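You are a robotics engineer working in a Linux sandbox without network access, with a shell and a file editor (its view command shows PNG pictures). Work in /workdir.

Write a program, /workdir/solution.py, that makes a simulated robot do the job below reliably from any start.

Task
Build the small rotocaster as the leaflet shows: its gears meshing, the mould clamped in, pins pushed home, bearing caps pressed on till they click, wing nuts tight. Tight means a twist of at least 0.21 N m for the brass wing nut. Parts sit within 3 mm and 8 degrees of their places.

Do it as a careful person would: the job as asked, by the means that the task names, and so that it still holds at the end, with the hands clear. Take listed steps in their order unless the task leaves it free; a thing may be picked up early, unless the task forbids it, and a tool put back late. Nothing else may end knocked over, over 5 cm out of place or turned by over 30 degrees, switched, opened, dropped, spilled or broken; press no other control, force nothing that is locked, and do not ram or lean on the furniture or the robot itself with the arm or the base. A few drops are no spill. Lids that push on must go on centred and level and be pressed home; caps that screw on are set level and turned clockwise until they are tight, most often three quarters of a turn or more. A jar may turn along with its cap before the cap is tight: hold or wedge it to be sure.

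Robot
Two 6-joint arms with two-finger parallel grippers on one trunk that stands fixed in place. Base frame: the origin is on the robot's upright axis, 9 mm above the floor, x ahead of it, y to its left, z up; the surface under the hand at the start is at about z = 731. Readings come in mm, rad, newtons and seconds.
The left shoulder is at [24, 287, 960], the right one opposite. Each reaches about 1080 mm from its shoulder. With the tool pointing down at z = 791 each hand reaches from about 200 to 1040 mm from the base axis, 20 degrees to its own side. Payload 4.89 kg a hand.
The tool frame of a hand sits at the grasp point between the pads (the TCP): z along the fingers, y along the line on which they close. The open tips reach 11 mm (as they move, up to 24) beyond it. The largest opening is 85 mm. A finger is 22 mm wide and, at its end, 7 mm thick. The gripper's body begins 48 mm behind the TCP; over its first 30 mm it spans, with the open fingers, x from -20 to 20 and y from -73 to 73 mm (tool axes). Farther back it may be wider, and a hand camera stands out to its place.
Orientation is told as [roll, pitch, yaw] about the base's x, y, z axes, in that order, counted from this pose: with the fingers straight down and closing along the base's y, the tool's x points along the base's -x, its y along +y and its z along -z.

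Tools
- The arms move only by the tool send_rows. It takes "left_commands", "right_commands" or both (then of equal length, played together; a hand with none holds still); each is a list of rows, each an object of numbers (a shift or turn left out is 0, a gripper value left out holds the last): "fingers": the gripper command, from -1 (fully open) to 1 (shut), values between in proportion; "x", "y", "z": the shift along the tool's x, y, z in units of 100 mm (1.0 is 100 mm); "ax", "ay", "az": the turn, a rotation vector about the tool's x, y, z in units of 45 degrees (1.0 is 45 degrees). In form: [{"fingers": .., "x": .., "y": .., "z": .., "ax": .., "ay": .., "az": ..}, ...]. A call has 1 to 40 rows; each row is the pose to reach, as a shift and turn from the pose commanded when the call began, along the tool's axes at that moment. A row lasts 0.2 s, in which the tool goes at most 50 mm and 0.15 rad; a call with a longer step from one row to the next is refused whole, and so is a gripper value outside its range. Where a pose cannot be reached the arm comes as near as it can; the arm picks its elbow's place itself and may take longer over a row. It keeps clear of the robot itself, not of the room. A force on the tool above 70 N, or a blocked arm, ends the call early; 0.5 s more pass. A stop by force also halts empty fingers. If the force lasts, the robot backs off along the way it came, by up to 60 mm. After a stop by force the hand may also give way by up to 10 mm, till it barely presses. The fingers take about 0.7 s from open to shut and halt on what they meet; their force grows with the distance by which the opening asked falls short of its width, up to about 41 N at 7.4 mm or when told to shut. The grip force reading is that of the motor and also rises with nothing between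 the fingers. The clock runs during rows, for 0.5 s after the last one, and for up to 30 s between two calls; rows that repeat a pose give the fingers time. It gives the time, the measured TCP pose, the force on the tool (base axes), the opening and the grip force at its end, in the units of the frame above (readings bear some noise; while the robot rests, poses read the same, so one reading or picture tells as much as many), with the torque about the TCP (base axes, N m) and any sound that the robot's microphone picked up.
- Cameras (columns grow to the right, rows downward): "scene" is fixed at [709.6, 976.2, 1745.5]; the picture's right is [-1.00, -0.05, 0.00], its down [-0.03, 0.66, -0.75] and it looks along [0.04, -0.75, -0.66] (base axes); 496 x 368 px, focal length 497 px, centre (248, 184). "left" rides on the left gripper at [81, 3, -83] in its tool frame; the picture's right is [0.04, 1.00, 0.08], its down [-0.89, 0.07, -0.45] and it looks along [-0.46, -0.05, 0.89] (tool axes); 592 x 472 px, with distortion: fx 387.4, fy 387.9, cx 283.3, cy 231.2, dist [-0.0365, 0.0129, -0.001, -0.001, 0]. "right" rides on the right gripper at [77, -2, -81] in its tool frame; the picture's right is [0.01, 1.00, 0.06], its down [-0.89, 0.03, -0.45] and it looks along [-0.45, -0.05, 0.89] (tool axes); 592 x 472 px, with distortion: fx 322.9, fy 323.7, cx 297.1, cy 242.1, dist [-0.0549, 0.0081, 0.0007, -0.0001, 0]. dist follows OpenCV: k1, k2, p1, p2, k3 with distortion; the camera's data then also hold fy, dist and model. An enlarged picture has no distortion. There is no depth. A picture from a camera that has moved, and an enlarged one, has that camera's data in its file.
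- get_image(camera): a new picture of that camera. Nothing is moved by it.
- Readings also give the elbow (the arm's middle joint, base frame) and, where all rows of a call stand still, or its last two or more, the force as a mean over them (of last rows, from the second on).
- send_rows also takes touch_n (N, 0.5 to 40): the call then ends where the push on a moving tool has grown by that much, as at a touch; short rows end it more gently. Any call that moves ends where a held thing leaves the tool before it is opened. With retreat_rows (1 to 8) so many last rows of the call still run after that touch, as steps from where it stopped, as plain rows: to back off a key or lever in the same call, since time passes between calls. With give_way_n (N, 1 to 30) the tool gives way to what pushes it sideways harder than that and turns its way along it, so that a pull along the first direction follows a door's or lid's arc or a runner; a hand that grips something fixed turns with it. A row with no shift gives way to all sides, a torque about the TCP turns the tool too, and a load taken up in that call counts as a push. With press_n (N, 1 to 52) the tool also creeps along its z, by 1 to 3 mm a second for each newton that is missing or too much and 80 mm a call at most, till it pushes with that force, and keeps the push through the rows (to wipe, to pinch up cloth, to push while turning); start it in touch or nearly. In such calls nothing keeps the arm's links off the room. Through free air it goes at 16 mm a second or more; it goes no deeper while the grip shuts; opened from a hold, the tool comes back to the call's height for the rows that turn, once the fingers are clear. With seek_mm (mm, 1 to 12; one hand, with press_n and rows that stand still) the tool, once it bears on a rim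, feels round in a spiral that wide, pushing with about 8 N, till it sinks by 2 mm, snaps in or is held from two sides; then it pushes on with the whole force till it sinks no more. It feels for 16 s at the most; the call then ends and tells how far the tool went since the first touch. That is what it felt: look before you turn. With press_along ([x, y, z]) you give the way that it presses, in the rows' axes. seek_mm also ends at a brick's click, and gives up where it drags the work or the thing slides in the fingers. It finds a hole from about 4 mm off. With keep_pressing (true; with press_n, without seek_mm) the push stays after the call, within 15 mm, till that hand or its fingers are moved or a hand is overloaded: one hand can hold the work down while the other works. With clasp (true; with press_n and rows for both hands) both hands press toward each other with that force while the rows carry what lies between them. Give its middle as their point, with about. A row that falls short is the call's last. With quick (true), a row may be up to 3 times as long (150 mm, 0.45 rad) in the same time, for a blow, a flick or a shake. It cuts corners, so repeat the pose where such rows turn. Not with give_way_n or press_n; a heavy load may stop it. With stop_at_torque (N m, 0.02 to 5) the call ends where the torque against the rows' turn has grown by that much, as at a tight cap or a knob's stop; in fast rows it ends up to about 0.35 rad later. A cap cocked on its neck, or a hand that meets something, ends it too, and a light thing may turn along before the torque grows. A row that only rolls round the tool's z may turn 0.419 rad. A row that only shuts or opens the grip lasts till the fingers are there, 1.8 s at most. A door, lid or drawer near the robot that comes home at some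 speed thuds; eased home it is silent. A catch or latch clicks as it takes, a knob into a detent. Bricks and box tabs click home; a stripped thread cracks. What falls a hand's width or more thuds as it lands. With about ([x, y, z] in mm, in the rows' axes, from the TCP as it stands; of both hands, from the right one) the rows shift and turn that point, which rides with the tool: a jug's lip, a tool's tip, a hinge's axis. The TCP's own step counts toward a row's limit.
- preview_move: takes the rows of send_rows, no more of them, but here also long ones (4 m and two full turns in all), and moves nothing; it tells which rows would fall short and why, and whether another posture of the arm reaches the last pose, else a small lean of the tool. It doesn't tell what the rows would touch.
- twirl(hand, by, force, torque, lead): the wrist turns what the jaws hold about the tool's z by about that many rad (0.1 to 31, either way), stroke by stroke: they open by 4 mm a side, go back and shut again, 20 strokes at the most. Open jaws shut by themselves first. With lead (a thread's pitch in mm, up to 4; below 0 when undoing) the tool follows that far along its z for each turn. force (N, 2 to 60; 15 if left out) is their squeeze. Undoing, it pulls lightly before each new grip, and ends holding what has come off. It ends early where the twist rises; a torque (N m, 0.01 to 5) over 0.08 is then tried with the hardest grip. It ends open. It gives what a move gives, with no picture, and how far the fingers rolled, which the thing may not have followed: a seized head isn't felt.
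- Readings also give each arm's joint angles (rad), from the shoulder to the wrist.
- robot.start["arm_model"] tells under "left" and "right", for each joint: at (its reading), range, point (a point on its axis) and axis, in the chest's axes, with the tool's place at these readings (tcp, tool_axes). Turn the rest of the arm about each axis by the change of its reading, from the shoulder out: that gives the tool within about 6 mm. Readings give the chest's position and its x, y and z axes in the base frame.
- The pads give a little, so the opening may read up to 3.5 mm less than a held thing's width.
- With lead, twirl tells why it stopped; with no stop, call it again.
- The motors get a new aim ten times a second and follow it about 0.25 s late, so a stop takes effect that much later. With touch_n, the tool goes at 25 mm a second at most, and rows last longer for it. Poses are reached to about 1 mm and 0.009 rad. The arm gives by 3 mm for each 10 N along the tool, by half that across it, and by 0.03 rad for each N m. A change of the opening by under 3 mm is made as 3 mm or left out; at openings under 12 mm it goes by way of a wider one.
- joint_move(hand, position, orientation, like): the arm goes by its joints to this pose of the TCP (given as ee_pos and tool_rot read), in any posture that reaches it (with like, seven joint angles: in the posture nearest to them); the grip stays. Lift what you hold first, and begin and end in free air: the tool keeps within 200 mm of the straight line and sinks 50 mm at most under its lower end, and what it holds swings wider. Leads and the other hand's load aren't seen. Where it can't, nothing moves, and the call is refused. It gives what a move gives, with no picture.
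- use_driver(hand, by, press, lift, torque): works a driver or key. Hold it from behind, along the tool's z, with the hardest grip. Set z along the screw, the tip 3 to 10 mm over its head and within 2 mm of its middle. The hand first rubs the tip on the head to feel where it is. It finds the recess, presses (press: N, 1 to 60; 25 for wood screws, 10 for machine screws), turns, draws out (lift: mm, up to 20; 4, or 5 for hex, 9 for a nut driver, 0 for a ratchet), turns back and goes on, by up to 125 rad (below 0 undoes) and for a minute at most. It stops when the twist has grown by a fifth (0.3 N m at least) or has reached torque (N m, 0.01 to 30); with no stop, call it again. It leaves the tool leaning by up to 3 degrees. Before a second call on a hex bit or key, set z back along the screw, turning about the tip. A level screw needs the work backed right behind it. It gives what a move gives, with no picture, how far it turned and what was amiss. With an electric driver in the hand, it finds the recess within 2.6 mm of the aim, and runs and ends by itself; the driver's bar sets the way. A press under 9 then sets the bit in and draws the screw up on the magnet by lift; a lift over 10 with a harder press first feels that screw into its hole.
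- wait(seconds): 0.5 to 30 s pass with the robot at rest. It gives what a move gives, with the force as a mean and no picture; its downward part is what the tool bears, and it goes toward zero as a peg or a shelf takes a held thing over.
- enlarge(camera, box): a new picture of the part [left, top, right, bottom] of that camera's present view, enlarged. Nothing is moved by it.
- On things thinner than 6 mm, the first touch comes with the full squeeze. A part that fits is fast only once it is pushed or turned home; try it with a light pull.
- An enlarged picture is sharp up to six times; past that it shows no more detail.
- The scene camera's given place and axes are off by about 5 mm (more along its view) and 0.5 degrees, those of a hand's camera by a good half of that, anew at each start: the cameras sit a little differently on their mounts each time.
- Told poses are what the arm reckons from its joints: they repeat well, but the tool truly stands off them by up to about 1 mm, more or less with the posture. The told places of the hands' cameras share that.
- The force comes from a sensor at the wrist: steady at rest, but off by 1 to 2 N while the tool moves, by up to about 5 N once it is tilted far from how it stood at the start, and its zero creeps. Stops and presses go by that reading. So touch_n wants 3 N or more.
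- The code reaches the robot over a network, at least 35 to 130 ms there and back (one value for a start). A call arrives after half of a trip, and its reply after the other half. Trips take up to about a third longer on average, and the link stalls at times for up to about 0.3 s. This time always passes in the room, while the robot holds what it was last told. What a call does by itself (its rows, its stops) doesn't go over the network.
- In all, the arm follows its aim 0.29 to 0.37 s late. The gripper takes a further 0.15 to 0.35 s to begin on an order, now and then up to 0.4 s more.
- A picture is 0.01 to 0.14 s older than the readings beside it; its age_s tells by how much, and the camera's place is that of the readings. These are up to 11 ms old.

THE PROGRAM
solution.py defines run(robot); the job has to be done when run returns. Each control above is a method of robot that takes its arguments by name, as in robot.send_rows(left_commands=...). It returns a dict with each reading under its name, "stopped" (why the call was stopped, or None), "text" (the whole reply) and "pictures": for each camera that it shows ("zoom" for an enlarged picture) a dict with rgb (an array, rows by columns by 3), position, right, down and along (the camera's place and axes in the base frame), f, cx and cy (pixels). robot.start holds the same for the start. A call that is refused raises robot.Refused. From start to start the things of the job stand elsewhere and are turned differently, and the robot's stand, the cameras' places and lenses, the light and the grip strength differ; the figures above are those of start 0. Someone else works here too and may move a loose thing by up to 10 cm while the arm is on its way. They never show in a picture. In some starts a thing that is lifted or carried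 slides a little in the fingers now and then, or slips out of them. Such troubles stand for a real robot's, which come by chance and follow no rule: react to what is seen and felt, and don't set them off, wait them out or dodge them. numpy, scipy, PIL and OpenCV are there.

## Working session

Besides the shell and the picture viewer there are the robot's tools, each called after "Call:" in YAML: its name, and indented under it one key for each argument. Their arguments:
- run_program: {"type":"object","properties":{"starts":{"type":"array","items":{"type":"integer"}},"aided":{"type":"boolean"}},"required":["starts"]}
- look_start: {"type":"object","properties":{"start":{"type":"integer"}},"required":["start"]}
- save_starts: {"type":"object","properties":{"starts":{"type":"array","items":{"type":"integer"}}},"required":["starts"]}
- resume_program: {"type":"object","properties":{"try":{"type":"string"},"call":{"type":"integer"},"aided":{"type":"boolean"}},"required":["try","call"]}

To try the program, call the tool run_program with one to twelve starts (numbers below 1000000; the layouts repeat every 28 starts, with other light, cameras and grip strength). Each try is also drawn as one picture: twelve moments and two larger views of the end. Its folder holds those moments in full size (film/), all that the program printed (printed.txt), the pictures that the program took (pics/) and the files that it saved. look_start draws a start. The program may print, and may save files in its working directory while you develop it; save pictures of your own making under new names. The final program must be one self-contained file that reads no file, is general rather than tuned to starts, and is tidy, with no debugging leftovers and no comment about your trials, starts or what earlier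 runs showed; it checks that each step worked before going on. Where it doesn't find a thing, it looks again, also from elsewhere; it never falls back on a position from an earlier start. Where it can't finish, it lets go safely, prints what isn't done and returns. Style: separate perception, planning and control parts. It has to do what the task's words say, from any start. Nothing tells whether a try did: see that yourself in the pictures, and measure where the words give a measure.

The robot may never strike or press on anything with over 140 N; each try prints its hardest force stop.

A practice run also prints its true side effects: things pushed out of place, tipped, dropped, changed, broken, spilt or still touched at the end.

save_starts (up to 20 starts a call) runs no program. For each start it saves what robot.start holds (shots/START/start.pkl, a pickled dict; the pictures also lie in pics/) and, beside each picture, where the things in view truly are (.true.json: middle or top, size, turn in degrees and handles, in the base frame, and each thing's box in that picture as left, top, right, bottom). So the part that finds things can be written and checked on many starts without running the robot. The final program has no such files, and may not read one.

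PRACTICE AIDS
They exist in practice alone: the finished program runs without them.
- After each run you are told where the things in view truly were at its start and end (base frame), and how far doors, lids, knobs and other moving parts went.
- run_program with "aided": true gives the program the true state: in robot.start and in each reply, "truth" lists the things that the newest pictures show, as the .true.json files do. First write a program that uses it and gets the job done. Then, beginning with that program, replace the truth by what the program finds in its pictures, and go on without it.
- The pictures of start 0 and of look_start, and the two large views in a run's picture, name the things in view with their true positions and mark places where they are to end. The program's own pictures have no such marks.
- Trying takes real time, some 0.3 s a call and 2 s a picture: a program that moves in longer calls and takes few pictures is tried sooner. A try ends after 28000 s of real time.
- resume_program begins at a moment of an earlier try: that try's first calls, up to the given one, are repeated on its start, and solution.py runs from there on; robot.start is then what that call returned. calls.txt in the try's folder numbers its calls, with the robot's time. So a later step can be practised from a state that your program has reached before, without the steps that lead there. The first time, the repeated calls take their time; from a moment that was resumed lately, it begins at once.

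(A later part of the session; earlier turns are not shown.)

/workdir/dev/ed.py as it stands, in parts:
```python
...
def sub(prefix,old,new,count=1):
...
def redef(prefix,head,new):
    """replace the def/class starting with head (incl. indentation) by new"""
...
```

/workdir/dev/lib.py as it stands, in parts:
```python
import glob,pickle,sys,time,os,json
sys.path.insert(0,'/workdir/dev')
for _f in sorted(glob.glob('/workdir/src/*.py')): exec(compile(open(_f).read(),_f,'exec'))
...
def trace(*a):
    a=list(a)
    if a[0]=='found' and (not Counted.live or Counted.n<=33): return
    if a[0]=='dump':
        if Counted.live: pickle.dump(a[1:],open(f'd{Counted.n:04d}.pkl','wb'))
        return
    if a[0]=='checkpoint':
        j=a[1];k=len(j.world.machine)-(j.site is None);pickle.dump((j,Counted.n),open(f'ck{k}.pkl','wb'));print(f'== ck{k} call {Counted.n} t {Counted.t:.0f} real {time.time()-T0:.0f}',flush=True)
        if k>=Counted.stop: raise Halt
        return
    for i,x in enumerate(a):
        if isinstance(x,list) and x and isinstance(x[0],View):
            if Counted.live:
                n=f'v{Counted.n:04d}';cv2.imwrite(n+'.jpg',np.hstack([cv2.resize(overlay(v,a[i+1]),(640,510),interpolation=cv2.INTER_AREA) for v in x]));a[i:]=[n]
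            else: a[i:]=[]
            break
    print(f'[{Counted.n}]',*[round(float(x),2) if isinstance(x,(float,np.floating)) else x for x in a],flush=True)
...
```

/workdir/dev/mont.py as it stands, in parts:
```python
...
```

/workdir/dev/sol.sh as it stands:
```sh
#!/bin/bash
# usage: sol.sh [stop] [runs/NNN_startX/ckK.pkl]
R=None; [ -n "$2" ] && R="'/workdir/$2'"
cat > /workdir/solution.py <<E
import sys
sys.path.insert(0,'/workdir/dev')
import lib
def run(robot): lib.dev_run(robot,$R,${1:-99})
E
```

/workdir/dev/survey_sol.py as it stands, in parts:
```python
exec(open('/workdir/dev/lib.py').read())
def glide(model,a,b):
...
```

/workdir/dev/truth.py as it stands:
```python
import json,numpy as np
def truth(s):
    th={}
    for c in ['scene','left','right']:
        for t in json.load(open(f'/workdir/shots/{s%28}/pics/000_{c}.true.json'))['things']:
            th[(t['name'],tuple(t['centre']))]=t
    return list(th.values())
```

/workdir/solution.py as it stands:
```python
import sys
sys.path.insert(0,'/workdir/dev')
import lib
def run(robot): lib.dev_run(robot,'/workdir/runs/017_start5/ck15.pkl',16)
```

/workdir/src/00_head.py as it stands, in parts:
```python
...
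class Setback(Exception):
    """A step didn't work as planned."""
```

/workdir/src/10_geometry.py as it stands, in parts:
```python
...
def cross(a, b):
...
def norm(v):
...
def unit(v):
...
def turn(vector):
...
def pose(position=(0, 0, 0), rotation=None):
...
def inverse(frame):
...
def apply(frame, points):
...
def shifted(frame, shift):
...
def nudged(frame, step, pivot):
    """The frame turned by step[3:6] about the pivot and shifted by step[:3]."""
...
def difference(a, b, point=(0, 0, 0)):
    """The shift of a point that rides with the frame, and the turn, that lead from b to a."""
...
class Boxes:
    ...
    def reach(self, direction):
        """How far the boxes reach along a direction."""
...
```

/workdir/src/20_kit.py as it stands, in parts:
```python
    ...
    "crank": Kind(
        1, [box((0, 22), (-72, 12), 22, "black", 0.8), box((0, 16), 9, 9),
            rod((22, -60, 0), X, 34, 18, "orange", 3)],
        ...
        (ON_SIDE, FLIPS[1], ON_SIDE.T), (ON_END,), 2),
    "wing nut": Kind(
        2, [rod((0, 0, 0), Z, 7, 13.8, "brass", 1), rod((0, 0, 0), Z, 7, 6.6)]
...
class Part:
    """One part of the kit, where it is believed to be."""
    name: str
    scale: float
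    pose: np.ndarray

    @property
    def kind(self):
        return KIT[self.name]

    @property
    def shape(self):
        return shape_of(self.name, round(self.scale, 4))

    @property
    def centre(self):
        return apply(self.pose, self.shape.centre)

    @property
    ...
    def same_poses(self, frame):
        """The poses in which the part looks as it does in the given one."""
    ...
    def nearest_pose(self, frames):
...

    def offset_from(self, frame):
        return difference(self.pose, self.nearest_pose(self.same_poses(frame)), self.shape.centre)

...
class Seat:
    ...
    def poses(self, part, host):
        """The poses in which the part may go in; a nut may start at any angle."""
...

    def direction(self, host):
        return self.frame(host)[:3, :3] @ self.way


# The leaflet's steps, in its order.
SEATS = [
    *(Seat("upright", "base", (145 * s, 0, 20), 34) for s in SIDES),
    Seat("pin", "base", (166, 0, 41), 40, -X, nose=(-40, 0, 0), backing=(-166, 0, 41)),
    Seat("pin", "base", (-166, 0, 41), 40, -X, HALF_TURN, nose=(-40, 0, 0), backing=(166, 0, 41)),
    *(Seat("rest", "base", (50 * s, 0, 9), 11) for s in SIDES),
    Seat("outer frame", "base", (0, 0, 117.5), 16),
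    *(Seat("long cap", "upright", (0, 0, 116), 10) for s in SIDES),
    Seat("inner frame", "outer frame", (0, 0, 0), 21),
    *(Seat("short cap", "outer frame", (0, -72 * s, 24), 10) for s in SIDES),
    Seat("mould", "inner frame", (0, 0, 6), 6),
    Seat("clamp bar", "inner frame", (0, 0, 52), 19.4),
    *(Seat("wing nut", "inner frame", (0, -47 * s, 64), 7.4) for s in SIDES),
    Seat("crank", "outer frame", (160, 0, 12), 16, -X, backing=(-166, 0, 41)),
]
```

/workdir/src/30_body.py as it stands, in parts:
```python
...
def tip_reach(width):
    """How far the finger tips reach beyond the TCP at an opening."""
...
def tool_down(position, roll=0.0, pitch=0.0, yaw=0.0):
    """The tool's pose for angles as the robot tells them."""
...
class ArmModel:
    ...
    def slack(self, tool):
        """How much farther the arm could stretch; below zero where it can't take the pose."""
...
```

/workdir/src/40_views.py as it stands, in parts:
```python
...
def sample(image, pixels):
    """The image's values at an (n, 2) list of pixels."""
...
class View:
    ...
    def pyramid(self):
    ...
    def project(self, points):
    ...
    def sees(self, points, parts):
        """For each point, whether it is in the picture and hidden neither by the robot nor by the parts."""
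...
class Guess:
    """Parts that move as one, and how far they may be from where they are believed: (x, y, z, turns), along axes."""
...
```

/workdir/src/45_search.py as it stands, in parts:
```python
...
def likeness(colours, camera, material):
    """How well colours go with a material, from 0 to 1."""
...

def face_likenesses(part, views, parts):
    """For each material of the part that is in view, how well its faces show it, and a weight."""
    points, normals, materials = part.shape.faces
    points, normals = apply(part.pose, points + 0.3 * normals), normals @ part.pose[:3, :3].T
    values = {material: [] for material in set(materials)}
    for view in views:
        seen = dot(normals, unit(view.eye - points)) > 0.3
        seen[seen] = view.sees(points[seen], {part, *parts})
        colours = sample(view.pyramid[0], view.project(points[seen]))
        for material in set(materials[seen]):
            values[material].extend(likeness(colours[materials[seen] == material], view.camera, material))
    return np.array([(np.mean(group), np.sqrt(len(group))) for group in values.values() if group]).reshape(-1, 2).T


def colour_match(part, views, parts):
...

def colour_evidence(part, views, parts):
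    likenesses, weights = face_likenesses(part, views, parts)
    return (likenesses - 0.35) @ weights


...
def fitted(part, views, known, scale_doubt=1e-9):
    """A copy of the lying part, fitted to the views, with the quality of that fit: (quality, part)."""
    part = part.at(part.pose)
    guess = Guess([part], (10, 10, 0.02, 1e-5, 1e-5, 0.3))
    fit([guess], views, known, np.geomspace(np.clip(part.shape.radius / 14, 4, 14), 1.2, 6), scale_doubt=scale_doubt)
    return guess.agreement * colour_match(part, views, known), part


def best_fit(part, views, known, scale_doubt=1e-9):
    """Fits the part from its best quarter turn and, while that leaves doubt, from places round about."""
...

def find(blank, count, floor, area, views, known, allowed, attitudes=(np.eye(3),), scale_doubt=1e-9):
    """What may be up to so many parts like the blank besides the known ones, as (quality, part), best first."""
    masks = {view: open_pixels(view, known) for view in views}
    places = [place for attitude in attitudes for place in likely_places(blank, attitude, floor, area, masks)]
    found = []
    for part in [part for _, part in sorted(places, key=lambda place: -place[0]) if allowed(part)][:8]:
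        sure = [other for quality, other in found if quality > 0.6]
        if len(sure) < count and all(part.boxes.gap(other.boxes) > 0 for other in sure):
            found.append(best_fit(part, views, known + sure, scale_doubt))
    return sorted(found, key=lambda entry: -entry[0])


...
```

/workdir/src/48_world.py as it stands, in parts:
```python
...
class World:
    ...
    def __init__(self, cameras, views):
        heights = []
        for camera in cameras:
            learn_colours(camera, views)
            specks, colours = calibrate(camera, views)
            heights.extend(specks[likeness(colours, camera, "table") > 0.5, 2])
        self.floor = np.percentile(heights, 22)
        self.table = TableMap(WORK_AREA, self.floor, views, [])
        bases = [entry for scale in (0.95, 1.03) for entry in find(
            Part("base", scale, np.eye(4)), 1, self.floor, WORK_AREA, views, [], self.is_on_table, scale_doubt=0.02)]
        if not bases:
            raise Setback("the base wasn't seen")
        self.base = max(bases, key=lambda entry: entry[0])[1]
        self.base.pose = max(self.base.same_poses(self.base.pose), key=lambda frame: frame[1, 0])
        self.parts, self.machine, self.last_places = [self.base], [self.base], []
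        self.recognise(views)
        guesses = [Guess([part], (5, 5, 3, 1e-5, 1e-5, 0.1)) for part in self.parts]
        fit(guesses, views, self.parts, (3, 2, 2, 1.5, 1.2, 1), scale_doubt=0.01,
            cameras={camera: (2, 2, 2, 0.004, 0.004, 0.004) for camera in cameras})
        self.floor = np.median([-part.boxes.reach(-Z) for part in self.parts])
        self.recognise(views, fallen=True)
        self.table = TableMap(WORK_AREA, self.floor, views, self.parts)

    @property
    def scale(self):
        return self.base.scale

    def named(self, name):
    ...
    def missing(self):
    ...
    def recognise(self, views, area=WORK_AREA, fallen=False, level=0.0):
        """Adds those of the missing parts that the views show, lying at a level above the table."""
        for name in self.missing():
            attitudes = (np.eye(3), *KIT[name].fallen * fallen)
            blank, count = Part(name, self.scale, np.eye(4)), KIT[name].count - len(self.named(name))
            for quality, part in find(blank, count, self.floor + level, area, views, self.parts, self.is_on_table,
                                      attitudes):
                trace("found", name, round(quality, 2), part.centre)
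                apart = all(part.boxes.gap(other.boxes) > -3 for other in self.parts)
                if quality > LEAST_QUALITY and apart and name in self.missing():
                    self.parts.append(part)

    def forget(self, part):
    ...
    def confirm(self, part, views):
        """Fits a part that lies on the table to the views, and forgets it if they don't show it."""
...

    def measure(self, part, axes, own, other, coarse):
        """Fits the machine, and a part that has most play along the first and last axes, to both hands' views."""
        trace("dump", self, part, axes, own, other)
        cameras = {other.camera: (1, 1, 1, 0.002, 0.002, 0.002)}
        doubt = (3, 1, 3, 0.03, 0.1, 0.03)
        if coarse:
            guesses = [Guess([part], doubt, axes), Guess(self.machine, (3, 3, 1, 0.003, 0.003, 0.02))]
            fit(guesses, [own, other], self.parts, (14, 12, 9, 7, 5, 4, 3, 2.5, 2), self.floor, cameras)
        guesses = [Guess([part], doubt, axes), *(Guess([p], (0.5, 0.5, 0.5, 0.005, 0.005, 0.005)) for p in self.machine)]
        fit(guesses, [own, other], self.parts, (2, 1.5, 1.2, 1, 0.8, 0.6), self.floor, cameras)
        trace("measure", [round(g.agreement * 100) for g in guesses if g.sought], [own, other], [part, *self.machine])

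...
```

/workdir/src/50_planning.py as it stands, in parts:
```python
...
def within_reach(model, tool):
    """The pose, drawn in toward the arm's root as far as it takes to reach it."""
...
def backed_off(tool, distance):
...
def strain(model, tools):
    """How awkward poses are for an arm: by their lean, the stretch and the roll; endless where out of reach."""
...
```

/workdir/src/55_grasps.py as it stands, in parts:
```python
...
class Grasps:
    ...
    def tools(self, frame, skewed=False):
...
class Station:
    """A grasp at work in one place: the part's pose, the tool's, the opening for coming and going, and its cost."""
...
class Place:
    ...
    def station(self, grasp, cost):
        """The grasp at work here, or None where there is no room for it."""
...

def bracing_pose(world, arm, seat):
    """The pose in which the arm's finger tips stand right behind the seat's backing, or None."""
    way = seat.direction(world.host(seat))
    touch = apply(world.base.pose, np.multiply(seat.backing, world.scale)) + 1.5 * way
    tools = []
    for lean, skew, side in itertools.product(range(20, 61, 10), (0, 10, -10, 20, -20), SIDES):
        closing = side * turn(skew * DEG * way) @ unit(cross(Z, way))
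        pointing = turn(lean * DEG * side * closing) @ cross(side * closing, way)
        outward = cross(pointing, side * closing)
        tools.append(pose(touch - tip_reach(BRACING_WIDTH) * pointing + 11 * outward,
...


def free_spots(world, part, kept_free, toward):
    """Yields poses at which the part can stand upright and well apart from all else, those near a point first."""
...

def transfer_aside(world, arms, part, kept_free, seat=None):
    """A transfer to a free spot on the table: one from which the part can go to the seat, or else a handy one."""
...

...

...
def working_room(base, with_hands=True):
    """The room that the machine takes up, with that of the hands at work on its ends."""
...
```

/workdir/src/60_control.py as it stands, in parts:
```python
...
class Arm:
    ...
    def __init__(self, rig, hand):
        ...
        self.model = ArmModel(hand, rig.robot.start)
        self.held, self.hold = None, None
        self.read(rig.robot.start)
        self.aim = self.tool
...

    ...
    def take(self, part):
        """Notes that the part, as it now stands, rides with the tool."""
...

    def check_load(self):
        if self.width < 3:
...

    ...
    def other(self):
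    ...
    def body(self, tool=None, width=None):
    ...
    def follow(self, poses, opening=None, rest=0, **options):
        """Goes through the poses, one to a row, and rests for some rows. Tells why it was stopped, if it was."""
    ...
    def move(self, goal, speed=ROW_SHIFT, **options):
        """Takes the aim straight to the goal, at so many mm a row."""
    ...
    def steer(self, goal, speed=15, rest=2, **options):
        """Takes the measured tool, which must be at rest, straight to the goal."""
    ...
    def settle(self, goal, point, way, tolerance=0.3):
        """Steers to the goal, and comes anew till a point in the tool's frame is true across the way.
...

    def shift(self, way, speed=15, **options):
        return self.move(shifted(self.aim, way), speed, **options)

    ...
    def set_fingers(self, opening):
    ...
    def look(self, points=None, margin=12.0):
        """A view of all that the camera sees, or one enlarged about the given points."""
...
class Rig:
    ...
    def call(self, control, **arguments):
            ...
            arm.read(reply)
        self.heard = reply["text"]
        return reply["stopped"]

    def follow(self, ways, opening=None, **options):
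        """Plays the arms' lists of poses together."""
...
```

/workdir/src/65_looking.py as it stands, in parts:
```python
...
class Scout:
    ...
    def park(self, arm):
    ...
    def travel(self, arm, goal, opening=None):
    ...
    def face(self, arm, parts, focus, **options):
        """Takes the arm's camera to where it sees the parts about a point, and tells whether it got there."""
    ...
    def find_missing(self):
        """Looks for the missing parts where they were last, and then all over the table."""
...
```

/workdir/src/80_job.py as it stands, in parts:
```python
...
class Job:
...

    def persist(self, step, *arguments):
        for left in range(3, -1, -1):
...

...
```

View /workdir/tmp/b.png

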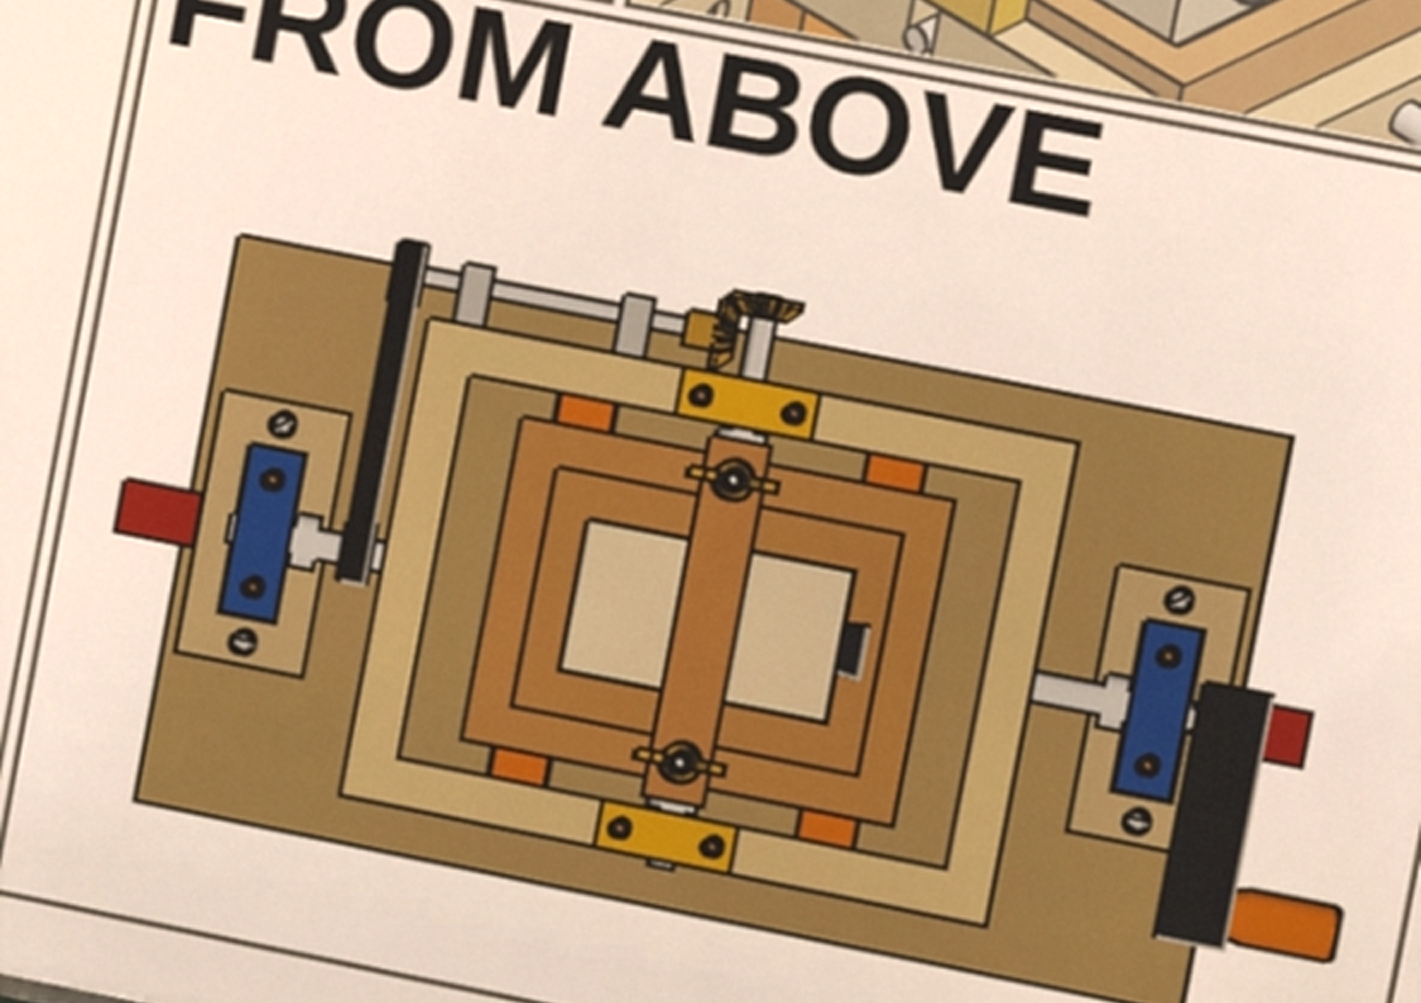

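```bash
cd /workdir
cat > src/70_skills.py <<'EOF'
# ======================================================================================================================
# Control: taking parts, setting them down and fitting them in
# ======================================================================================================================

HOVER = 6.0
CAP_FORCE = 55.0
NUT_TWIST = 0.33
NUT_OPENING = 40.0


class Handler(Scout):
    """Moves parts about on the table."""

    def grip(self, transfer):
        """Closes the fingers on the part, once a look from close by has shown that it is still there."""
        arm, part, grasp = transfer.arm, transfer.part, transfer.grasp
        self.travel(arm, backed_off(transfer.pick.tool, APPROACH), transfer.pick.opening)
        self.world.confirm(part, [arm.look(part.corners, 20)])
        moved = difference(part.pose, transfer.pick.frame, grasp.points)
        if norm(moved[:3]) > 3 or norm(moved[3:]) > 0.1:
            raise Setback(f"the {part.name} has shifted")
        tool = grasp.tools(part.pose, skewed=True)
        if not (arm.steer(backed_off(tool, 35), rest=0) or arm.move(tool, touch_n=8)):
            arm.set_fingers(0)
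            trace("grip", part.name, arm.hand, arm.width - grasp.widths, transfer.cost)
            if -3 < arm.width - grasp.widths < 2:
                part.pose = arm.tool @ inverse(grasp.frames)
                return arm.take(part)
        self.release(arm, max(transfer.pick.opening, arm.width + 6))
        self.world.forget(part)
        raise Setback(f"the fingers didn't close properly on the {part.name}")

    def carry(self, transfer, lead):
        """Takes the part to where its way into its new place begins."""
        self.grip(transfer)
        if stopped := transfer.arm.shift(LIFT * Z, 10):
            raise Setback(f"the {transfer.part.name} couldn't be lifted: {stopped}")
        self.travel(transfer.arm, shifted(transfer.put.tool, lead))

    def release(self, arm, opening):
        arm.held = None
        arm.set_fingers(opening)
        arm.move(within_reach(arm.model, backed_off(arm.aim, APPROACH)), rest=2)
        arm.aim = arm.tool

    def set_down(self, arm, station):
        """Lowers the held part, which may have slid in the fingers, till it touches the table, and lets go."""
        part = arm.held
        arm.steer(shifted(station.tool, 16 * Z), rest=0, touch_n=5) or arm.shift(-18 * Z, 2, touch_n=4)
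        self.release(arm, station.opening)
        part.pose = station.frame
        self.world.confirm(part, [arm.look(part.corners, 20)])

    def move_aside(self, transfer):
        self.carry(transfer, LIFT * Z)
        self.set_down(transfer.arm, transfer.put)

    def put_away(self, arm):
        """Sets what the arm holds down on a free spot."""
        if not (station := resting_station(self.world, arm)):
            raise Setback(f"there is no place to set the {arm.held.name} down")
        self.travel(arm, shifted(station.tool, LIFT * Z))
        self.set_down(arm, station)

    def slide(self, transfer):
        """Draws a part over the table to its new place."""
        arm, part = transfer.arm, transfer.part
        self.grip(transfer)
        stopped = arm.move(transfer.put.tool, 8, touch_n=15)
        self.release(arm, transfer.put.opening)
        self.world.confirm(part, [arm.look()])
        if stopped:
            raise Setback(f"the {part.name} met something on its way")


class Fitter(Handler):
    """Builds parts onto the machine. While one hand brings a part, the other's camera watches from the side."""

    def watch(self, arm, part, seat):
        host = self.world.host(seat)
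        if not self.face(arm.other, [part, host], seat.mouth(host), apart_from=arm.eye):
            raise Setback(f"the {seat.name}'s seat can't be watched")

    def measure(self, arm, part, seat):
        """Finds the part and the machine in both hands' views, and tells whether both were seen well."""
        points = np.r_[part.corners, part.at(seat.frame(self.world.host(seat))).corners]
        return self.world.measure(part, arm.tool, arm.look(points), arm.other.look(points))

    def line_up(self, arm, seat):
        """Brings the held part right before its seat, and gives the tool's pose with the part home."""
        part, host = arm.held, self.world.host(seat)
        for count in range(4):
            if not self.measure(arm, part, seat):
                raise Setback(f"the {part.name} and its seat weren't seen well")
            arm.take(part)
            home, way = part.nearest_pose(seat.poses(part, host)) @ inverse(arm.hold), seat.direction(host)
            goal = shifted(home, -way * (seat.depth * host.scale + HOVER))
            if not has_room(self.world, arm, home):
                raise Setback(f"the {part.name} has slid too far in the fingers")
            nose = apply(inverse(home) @ seat.frame(host), np.multiply(seat.nose, host.scale))
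            off = difference(arm.tool, goal, nose)
            trace("line up", off[:3], off[3:] / DEG)
            if count and norm(cross(off[:3], way)) < 0.45 and norm(off[3:]) < 0.008 + 0.3 / part.shape.radius:
                break
            arm.settle(goal, nose, way)
        return home

    def brace(self, arm, seat):
        """Sets the arm's finger tips behind the machine."""
        tool, way = bracing_pose(self.world, arm, seat), seat.direction(self.world.host(seat))
        if tool is None:
            raise Setback("the machine can't be held from behind")
        self.travel(arm, shifted(tool, LIFT * way), BRACING_WIDTH)
        arm.steer(tool, 6)

    def lower_in(self, arm, seat):
        """Lowers the held part into its seat; where it catches on the rim, it is lined up anew."""
        host = self.world.host(seat)
        short = 3 + seat.depth * (seat.name == "wing nut")
        for _ in range(3):
            home, way = self.line_up(arm, seat), seat.direction(host)
            above = arm.tool
            arm.advance(home, way, 2.5, touch_n=6)
            trace("in", difference(arm.tool, home)[:3])
            if difference(home, arm.tool)[:3] @ way < short:
                return
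            arm.steer(above, 5)
        raise Setback(f"the {seat.name} didn't go in")

    def push_in(self, arm, seat, force):
        """Pushes the held part home on the level, against the other hand."""
        part, host = arm.held, self.world.host(seat)
        way = seat.direction(host)
        self.brace(arm.other, seat)
        arm.advance(part.nearest_pose(seat.poses(part, host)) @ inverse(arm.hold), way, 2, touch_n=6)
        arm.push(way, force)

    def screw_on(self, arm, seat):
        """Turns the nut that rests on its stud till it is tight, in strokes of half a turn."""
        nut, frame = arm.held, seat.frame(self.world.host(seat))
        self.park(arm.other)
        arm.shift(-2 * Z)
        angles = np.arange(0, ROLL_LIMIT - 0.1 - arm.roll, 0.13)
        arm.follow([nudged(arm.aim, np.r_[0, 0, 0, -angle * Z], frame[:3, 3]) for angle in angles])
        arm.held, centred = None, tool_down(np.r_[nut.centre[:2], frame[2, 3] + 2 + tip_reach(arm.width)])
        arm.set_fingers(NUT_OPENING)
        arm.steer(arm.model.tool(centred[:3, 3], -Z, arm.roll))
        stopped = False
        for _ in range(30):
            if arm.roll > ROLL_LIMIT - 1:
                arm.set_fingers(NUT_OPENING)
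                arm.spin(-np.pi, 0.4)
                arm.set_fingers(0)
            if arm.width < 10:
                break
            if stopped and self.tighten(arm):
                nut.pose = pose(frame[:3, 3], arm.tool[:3, :3] @ FLIPS[1] @ turn(0.4 * Z))
                return True
            stopped = arm.spin(ROLL_LIMIT - 0.1 - arm.roll, 0.3, stop_at_torque=0.08)
        return False

    def tighten(self, arm):
        """Turns on in small steps. The pads slip on the hub of a seated nut till they meet its wings."""
        twists = []
        for count in range(25):
            arm.spin(0.025, 0.025, rest=1)
            twists.append(arm.torque[2])
            if min(twists[-1:]) > NUT_TWIST or count > 3 and max(twists[-3:]) < 0.045:
                break
        trace("twists", np.array(twists))
        return twists[-1] > NUT_TWIST

    def fit_in(self, transfer, seat):
        """Takes the part to its seat, makes it fast there and checks how it sits."""
        arm, part, host = transfer.arm, transfer.part, self.world.host(seat)
        way, is_started, is_fast = seat.direction(host), seat.guides(part, host), True
        if is_started:
            self.grip(transfer)
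        else:
            self.carry(transfer, -way * (seat.depth + 20))
            self.watch(arm, part, seat)
            self.line_up(arm, seat) if seat.backing else self.lower_in(arm, seat)
        if seat.backing:
            self.push_in(arm, seat, 45 if is_started else 12)
        elif seat.name.endswith("cap"):
            is_fast = arm.push(way, CAP_FORCE, until="snap")
        elif seat.name == "wing nut":
            is_fast = self.screw_on(arm, seat)
        elif is_started:
            arm.push(way, 20)
        self.release(arm, NUT_OPENING if seat.name == "wing nut" else transfer.put.opening)
        if seat.backing:
            arm.other.shift(LIFT * way)
        if seat.backing or seat.name == "wing nut" or is_started:
            self.watch(arm, part, seat)
        if not self.measure(arm, part, seat):
            self.world.forget(part)
            raise Setback(f"the {part.name} wasn't seen in its seat")
        trace("seated", is_fast, seat.offset(part, host)[:3], seat.offset(part, host)[3:] / DEG)
        if not (is_fast and seat.holds(part, host)):
            raise Setback(f"the {part.name} isn't home")
        self.world.built.append(part)
EOF
cat > /tmp/e.py <<'EOF'
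import sys; sys.path.insert(0,'/workdir/dev')
from ed import *
sub('20','box((0, 16), 9, 9)','box((0, 20), 9, 9)')
sub('20','(160, 0, 12), 16, -X','(156.5, 0, 12), 19.5, -X')
sub('20','''    def direction(self, host):
        return self.frame(host)[:3, :3] @ self.way
''','''    def direction(self, host):
        return self.frame(host)[:3, :3] @ self.way

    def mouth(self, host):
        return apply(self.frame(host), (self.nose - self.way * self.depth) * host.scale)

    def offset(self, part, host):
        """The part's shift and turn from its place, in the seat's axes."""
        frame = self.frame(host)
        off = difference(part.at(frame).nearest_pose(part.same_poses(part.pose)), frame).reshape(2, 3) @ frame[:3, :3]
        return off.ravel() * (1, 1, 1, 1, 1, self.name != "wing nut")

    def holds(self, part, host):
        """Whether the part is home."""
        off = self.offset(part, host)
        return norm(off[:3]) < 2.5 and off[:3] @ self.way > -1.5 and norm(off[3:]) < 8 * DEG

    def guides(self, part, host):
        """Whether the part has gone in, at least part of the way."""
        off = self.offset(part, host)
        return (norm(cross(off[:3], self.way)) < 2.5 and abs(off[:3] @ self.way) < self.depth * host.scale
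                and norm(cross(off[3:], self.way)) < 8 * DEG)
''')
redef('20','    def offset_from(','')
sub('55','def bracing_pose(','''def has_room(world, arm, tool):
    """Whether the arm can take a pose without touching anything but its load."""
    return arm.model.slack(tool) > 0 and arm.body(tool).gap(world.obstacles([arm.held]), 2) > -0.5


def bracing_pose(''')
sub('55','def transfer_aside(','''def resting_station(world, arm):
    """A station at which the arm can set its load down as it holds it, or None."""
    part, opening = arm.held, min(WIDEST, arm.width + 18)
    obstacles = world.obstacles([part], with_table=False)
    for spots in itertools.islice(free_spots(world, part, working_room(world.base), part.centre), 150):
        frames = [same for spot in spots for same in part.same_poses(spot)]
        frame = min(frames, key=lambda frame: strain(arm.model, frame @ inverse(arm.hold)))
        tool = frame @ inverse(arm.hold)
        tool = shifted(tool, max(0, world.floor + TIP_ROOM + arm.body(tool).reach(-Z)) * Z)
        if all(arm.model.slack(at) > 10 and arm.body(at, opening).gap(obstacles, 6) > 5
               for at in (tool, shifted(tool, LIFT * Z), backed_off(tool, APPROACH))):
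            return Station(frame, tool, opening, 0)
    return None


def transfer_aside(''')
sub('60','''    def shift(self, way,''','''    def advance(self, home, way, beyond, **options):
        """Goes slowly along a way, without any change across it, to a little beyond a pose."""
        return self.shift(way * (way @ difference(home, self.tool)[:3] + beyond), 2, **options)

    def push(self, way, force, until=None):
        """Pushes ever harder, up to a force or till a sound is heard, and eases off. Tells whether it was heard."""
        free, heard = self.force, bool(until) and until in self.rig.heard
        for _ in range(30):
            load = free - self.force
            if heard or load @ way > force:
                break
            self.shift(way * np.clip(0.4 * (force - load @ way), 1.5, 5) + 0.1 * cross(way, cross(way, load)), 3, rest=1)
            heard = bool(until) and until in self.rig.heard
        trace("pushed", free - self.force, heard)
        for _ in range(8):
            if (load := (free - self.force) @ way) > 6:
                self.shift(-0.27 * load * way, 5, rest=1)
        return heard

    def spin(self, angle, speed, **options):
        """Rolls the tool about its own axis, by so many rad a row."""
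        angles = np.linspace(0, angle, int(np.ceil(abs(angle) / speed)) + 1)[1:]
        return self.follow([self.aim @ pose(rotation=turn(step * Z)) for step in angles], **options)

    def shift(self, way,''')
redef('60','    def check_load(','''
    @property
    def roll(self):
        return self.model.roll(self.tool)
''')
sub('60','''        self.held, self.hold = None, None
''','''        self.held, self.hold, self.dropped = None, None, None
''')
sub('60','''        self.heard = reply["text"]
        return reply["stopped"]
''','''        self.heard = reply["text"].partition("heard:")[2]
        trace("reply", reply["stopped"], self.heard)
        for arm in self.arms:
            if arm.held and (arm.width < 2 or f"({arm.hand} hand): the held thing left" in reply["text"]):
                arm.held, arm.dropped, arm.aim = None, arm.held, arm.tool
                raise Setback(f"the {arm.dropped.name} has slipped out of the fingers")
        return reply["stopped"]
''')
redef('45','def face_likenesses(','''
def face_likenesses(part, views, parts, only=None):
    """For each material of the part that is in view, how well its faces show it, and a weight."""
    points, normals, materials = part.shape.faces
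    points, normals = apply(part.pose, points + 0.3 * normals), normals @ part.pose[:3, :3].T
    values = {material: [] for material in set(materials)}
    for view in views:
        seen = (dot(normals, unit(view.eye - points)) > 0.3) & ((materials == only) | (only is None))
        seen[seen] = view.sees(points[seen], {part, *parts})
        colours = sample(view.pyramid[0], view.project(points[seen]))
        for material in set(materials[seen]):
            values[material].extend(likeness(colours[materials[seen] == material], view.camera, material))
    return np.array([(np.mean(group), np.sqrt(len(group))) for group in values.values() if group]).reshape(-1, 2).T
''')
redef('45','def colour_evidence(','''
def colour_evidence(part, views, parts, only=None):
    likenesses, weights = face_likenesses(part, views, parts, only)
    return (likenesses - 0.35) @ weights
''')
sub('45','''scale_doubt=scale_doubt)
    return guess.agreement''','''scale_doubt=scale_doubt)
    if part.name == "mould":
        part = max(part, part.at(part.pose @ pose(rotation=HALF_TURN)),
                   key=lambda mould: colour_evidence(mould, views, known, only="black"))
    return guess.agreement''')
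sub('48','''        self.base = max(bases, key=lambda entry: entry[0])[1]
        self.base.pose = max(self.base.same_poses(self.base.pose), key=lambda frame: frame[1, 0])
        self.parts, self.machine, self.last_places = [self.base], [self.base], []
''','''        self.parts, self.built, self.last_places = [], [], []
        self.add(max(bases, key=lambda entry: entry[0])[1])
        self.scale = self.base.scale
''')
sub('48','''        self.floor = np.median([-part''','''        self.scale, self.floor = self.base.scale, np.median([-part''')
sub('48','''    def scale(self):
        return self.base.scale
''','''    def base(self):
        return self.named("base")[0]

    @property
    def machine(self):
        return self.named("base") + self.built

    def add(self, part):
        """Takes the part in. Of the base's two ends, the one to the left is to be the crank's."""
        if part.name == "base":
            part.pose = max(part.same_poses(part.pose), key=lambda frame: frame[1, 0])
        self.parts.append(part)
''')
sub('48','''                    self.parts.append(part)''','''                    self.add(part)''')
redef('48','    def measure(','''
    def measure(self, part, tool, own, other):
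        """Fits the machine and a part at a tool to both hands' views, and tells whether both were seen well.

        The arms differ a little on where things are, so the other hand's camera may shift for this once.
        """
        trace("dump", self, part, tool, own, other)
        views, other.camera = [own, other], replace(other.camera)
        cameras = {other.camera: (1, 1, 1, 0.002, 0.002, 0.002)}
        machine = Guess(self.machine, (3, 3, 1, 0.003, 0.003, 0.02))
        fit([machine], views, self.parts, (8, 6, 4, 3, 2, 1.5), self.floor, cameras)
        part.pose = fit_in_hand(part, tool, views, [known for known in self.parts if known is not part], self.floor)
        guesses = [Guess([part], (2, 2, 2, 0.05, 0.05, 0.05))]
        guesses += [Guess([known], (0.5, 0.5, 0.5, 0.005, 0.005, 0.005)) for known in self.machine]
        fit(guesses, views, self.parts, (2, 1.5, 1.2, 1, 0.8, 0.6), self.floor, cameras)
        trace("measure", round(100 * machine.agreement), *[f"{g.parts[0].name[0]}{g.agreement * 100:.0f}" for g in guesses if g.sought > 20 or g is guesses[0]], views, [part, *self.machine])
        return guesses[0].agreement > 0.45 and machine.agreement > 0.35
''')
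sub('45','def find(','''def fit_in_hand(part, tool, views, known, floor):
    """The pose of a part that may have slid and turned between the tool's fingers."""
    slides = sorted(itertools.product((0, -9, 9), (0, 9, -6, 18), (0, -0.25, 0.25, -0.5, 0.5)),
                    key=lambda slide: norm(np.multiply(slide, (1, 0.7, 30))))
    best = (-1, None)
    for count, (across, along, angle) in enumerate(slides):
        step = np.r_[tool[:3, :3] @ (across, 0, along), angle * tool[:3, 1]]
        trial = part.at(nudged(part.pose, step, apply(tool, 15 * Z)))
        guess = Guess([trial], (6, 1, 6, 0.02, 0.2, 0.02), tool[:3, :3])
        fit([guess], views, known, np.geomspace(np.clip(part.shape.radius / 6, 3, 10), 1, 9), floor)
        quality = guess.agreement * (0.5 + 0.5 * colour_match(trial, views, known))
        best = max(best, (quality, trial.pose), key=lambda entry: entry[0])
        if best[0] > 0.75 - count / 150:
            break
    return best[1]


def find(''')
redef('80','    def persist(','''
    def recover(self):
        """Frees the hands and finds what has gone missing."""
        for arm in self.arms:
            if arm.held:
                self.fitter.put_away(arm)
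            if arm.dropped:
                trace("dropped", arm.dropped.name, arm.dropped.centre - Z * self.world.floor)
                self.world.forget(arm.dropped)
                arm.dropped = None
                self.fitter.release(arm, WIDEST)
        self.fitter.find_missing()

    def persist(self, step, *arguments):
        """Does a step, and tries it anew after a setback."""
        for left in reversed(range(6)):
            try:
                self.recover()
                return step(*arguments)
            except Setback as setback:
                trace("setback", setback)
                if not left:
                    raise
''')
sub('/workdir/dev/lib.py',"    if a[0]=='dump':","    if a[0]=='reply':\n        if not (a[2] or a[1] and 'as was asked' not in a[1] and 'torque' not in a[1]): return\n        a=[(a[1] or '')[:70],a[2].split('\\n')[0]]\n    if a[0]=='dump':")
EOF
python3 /tmp/e.py; dev/sol.sh
```

```text
(no output)
```

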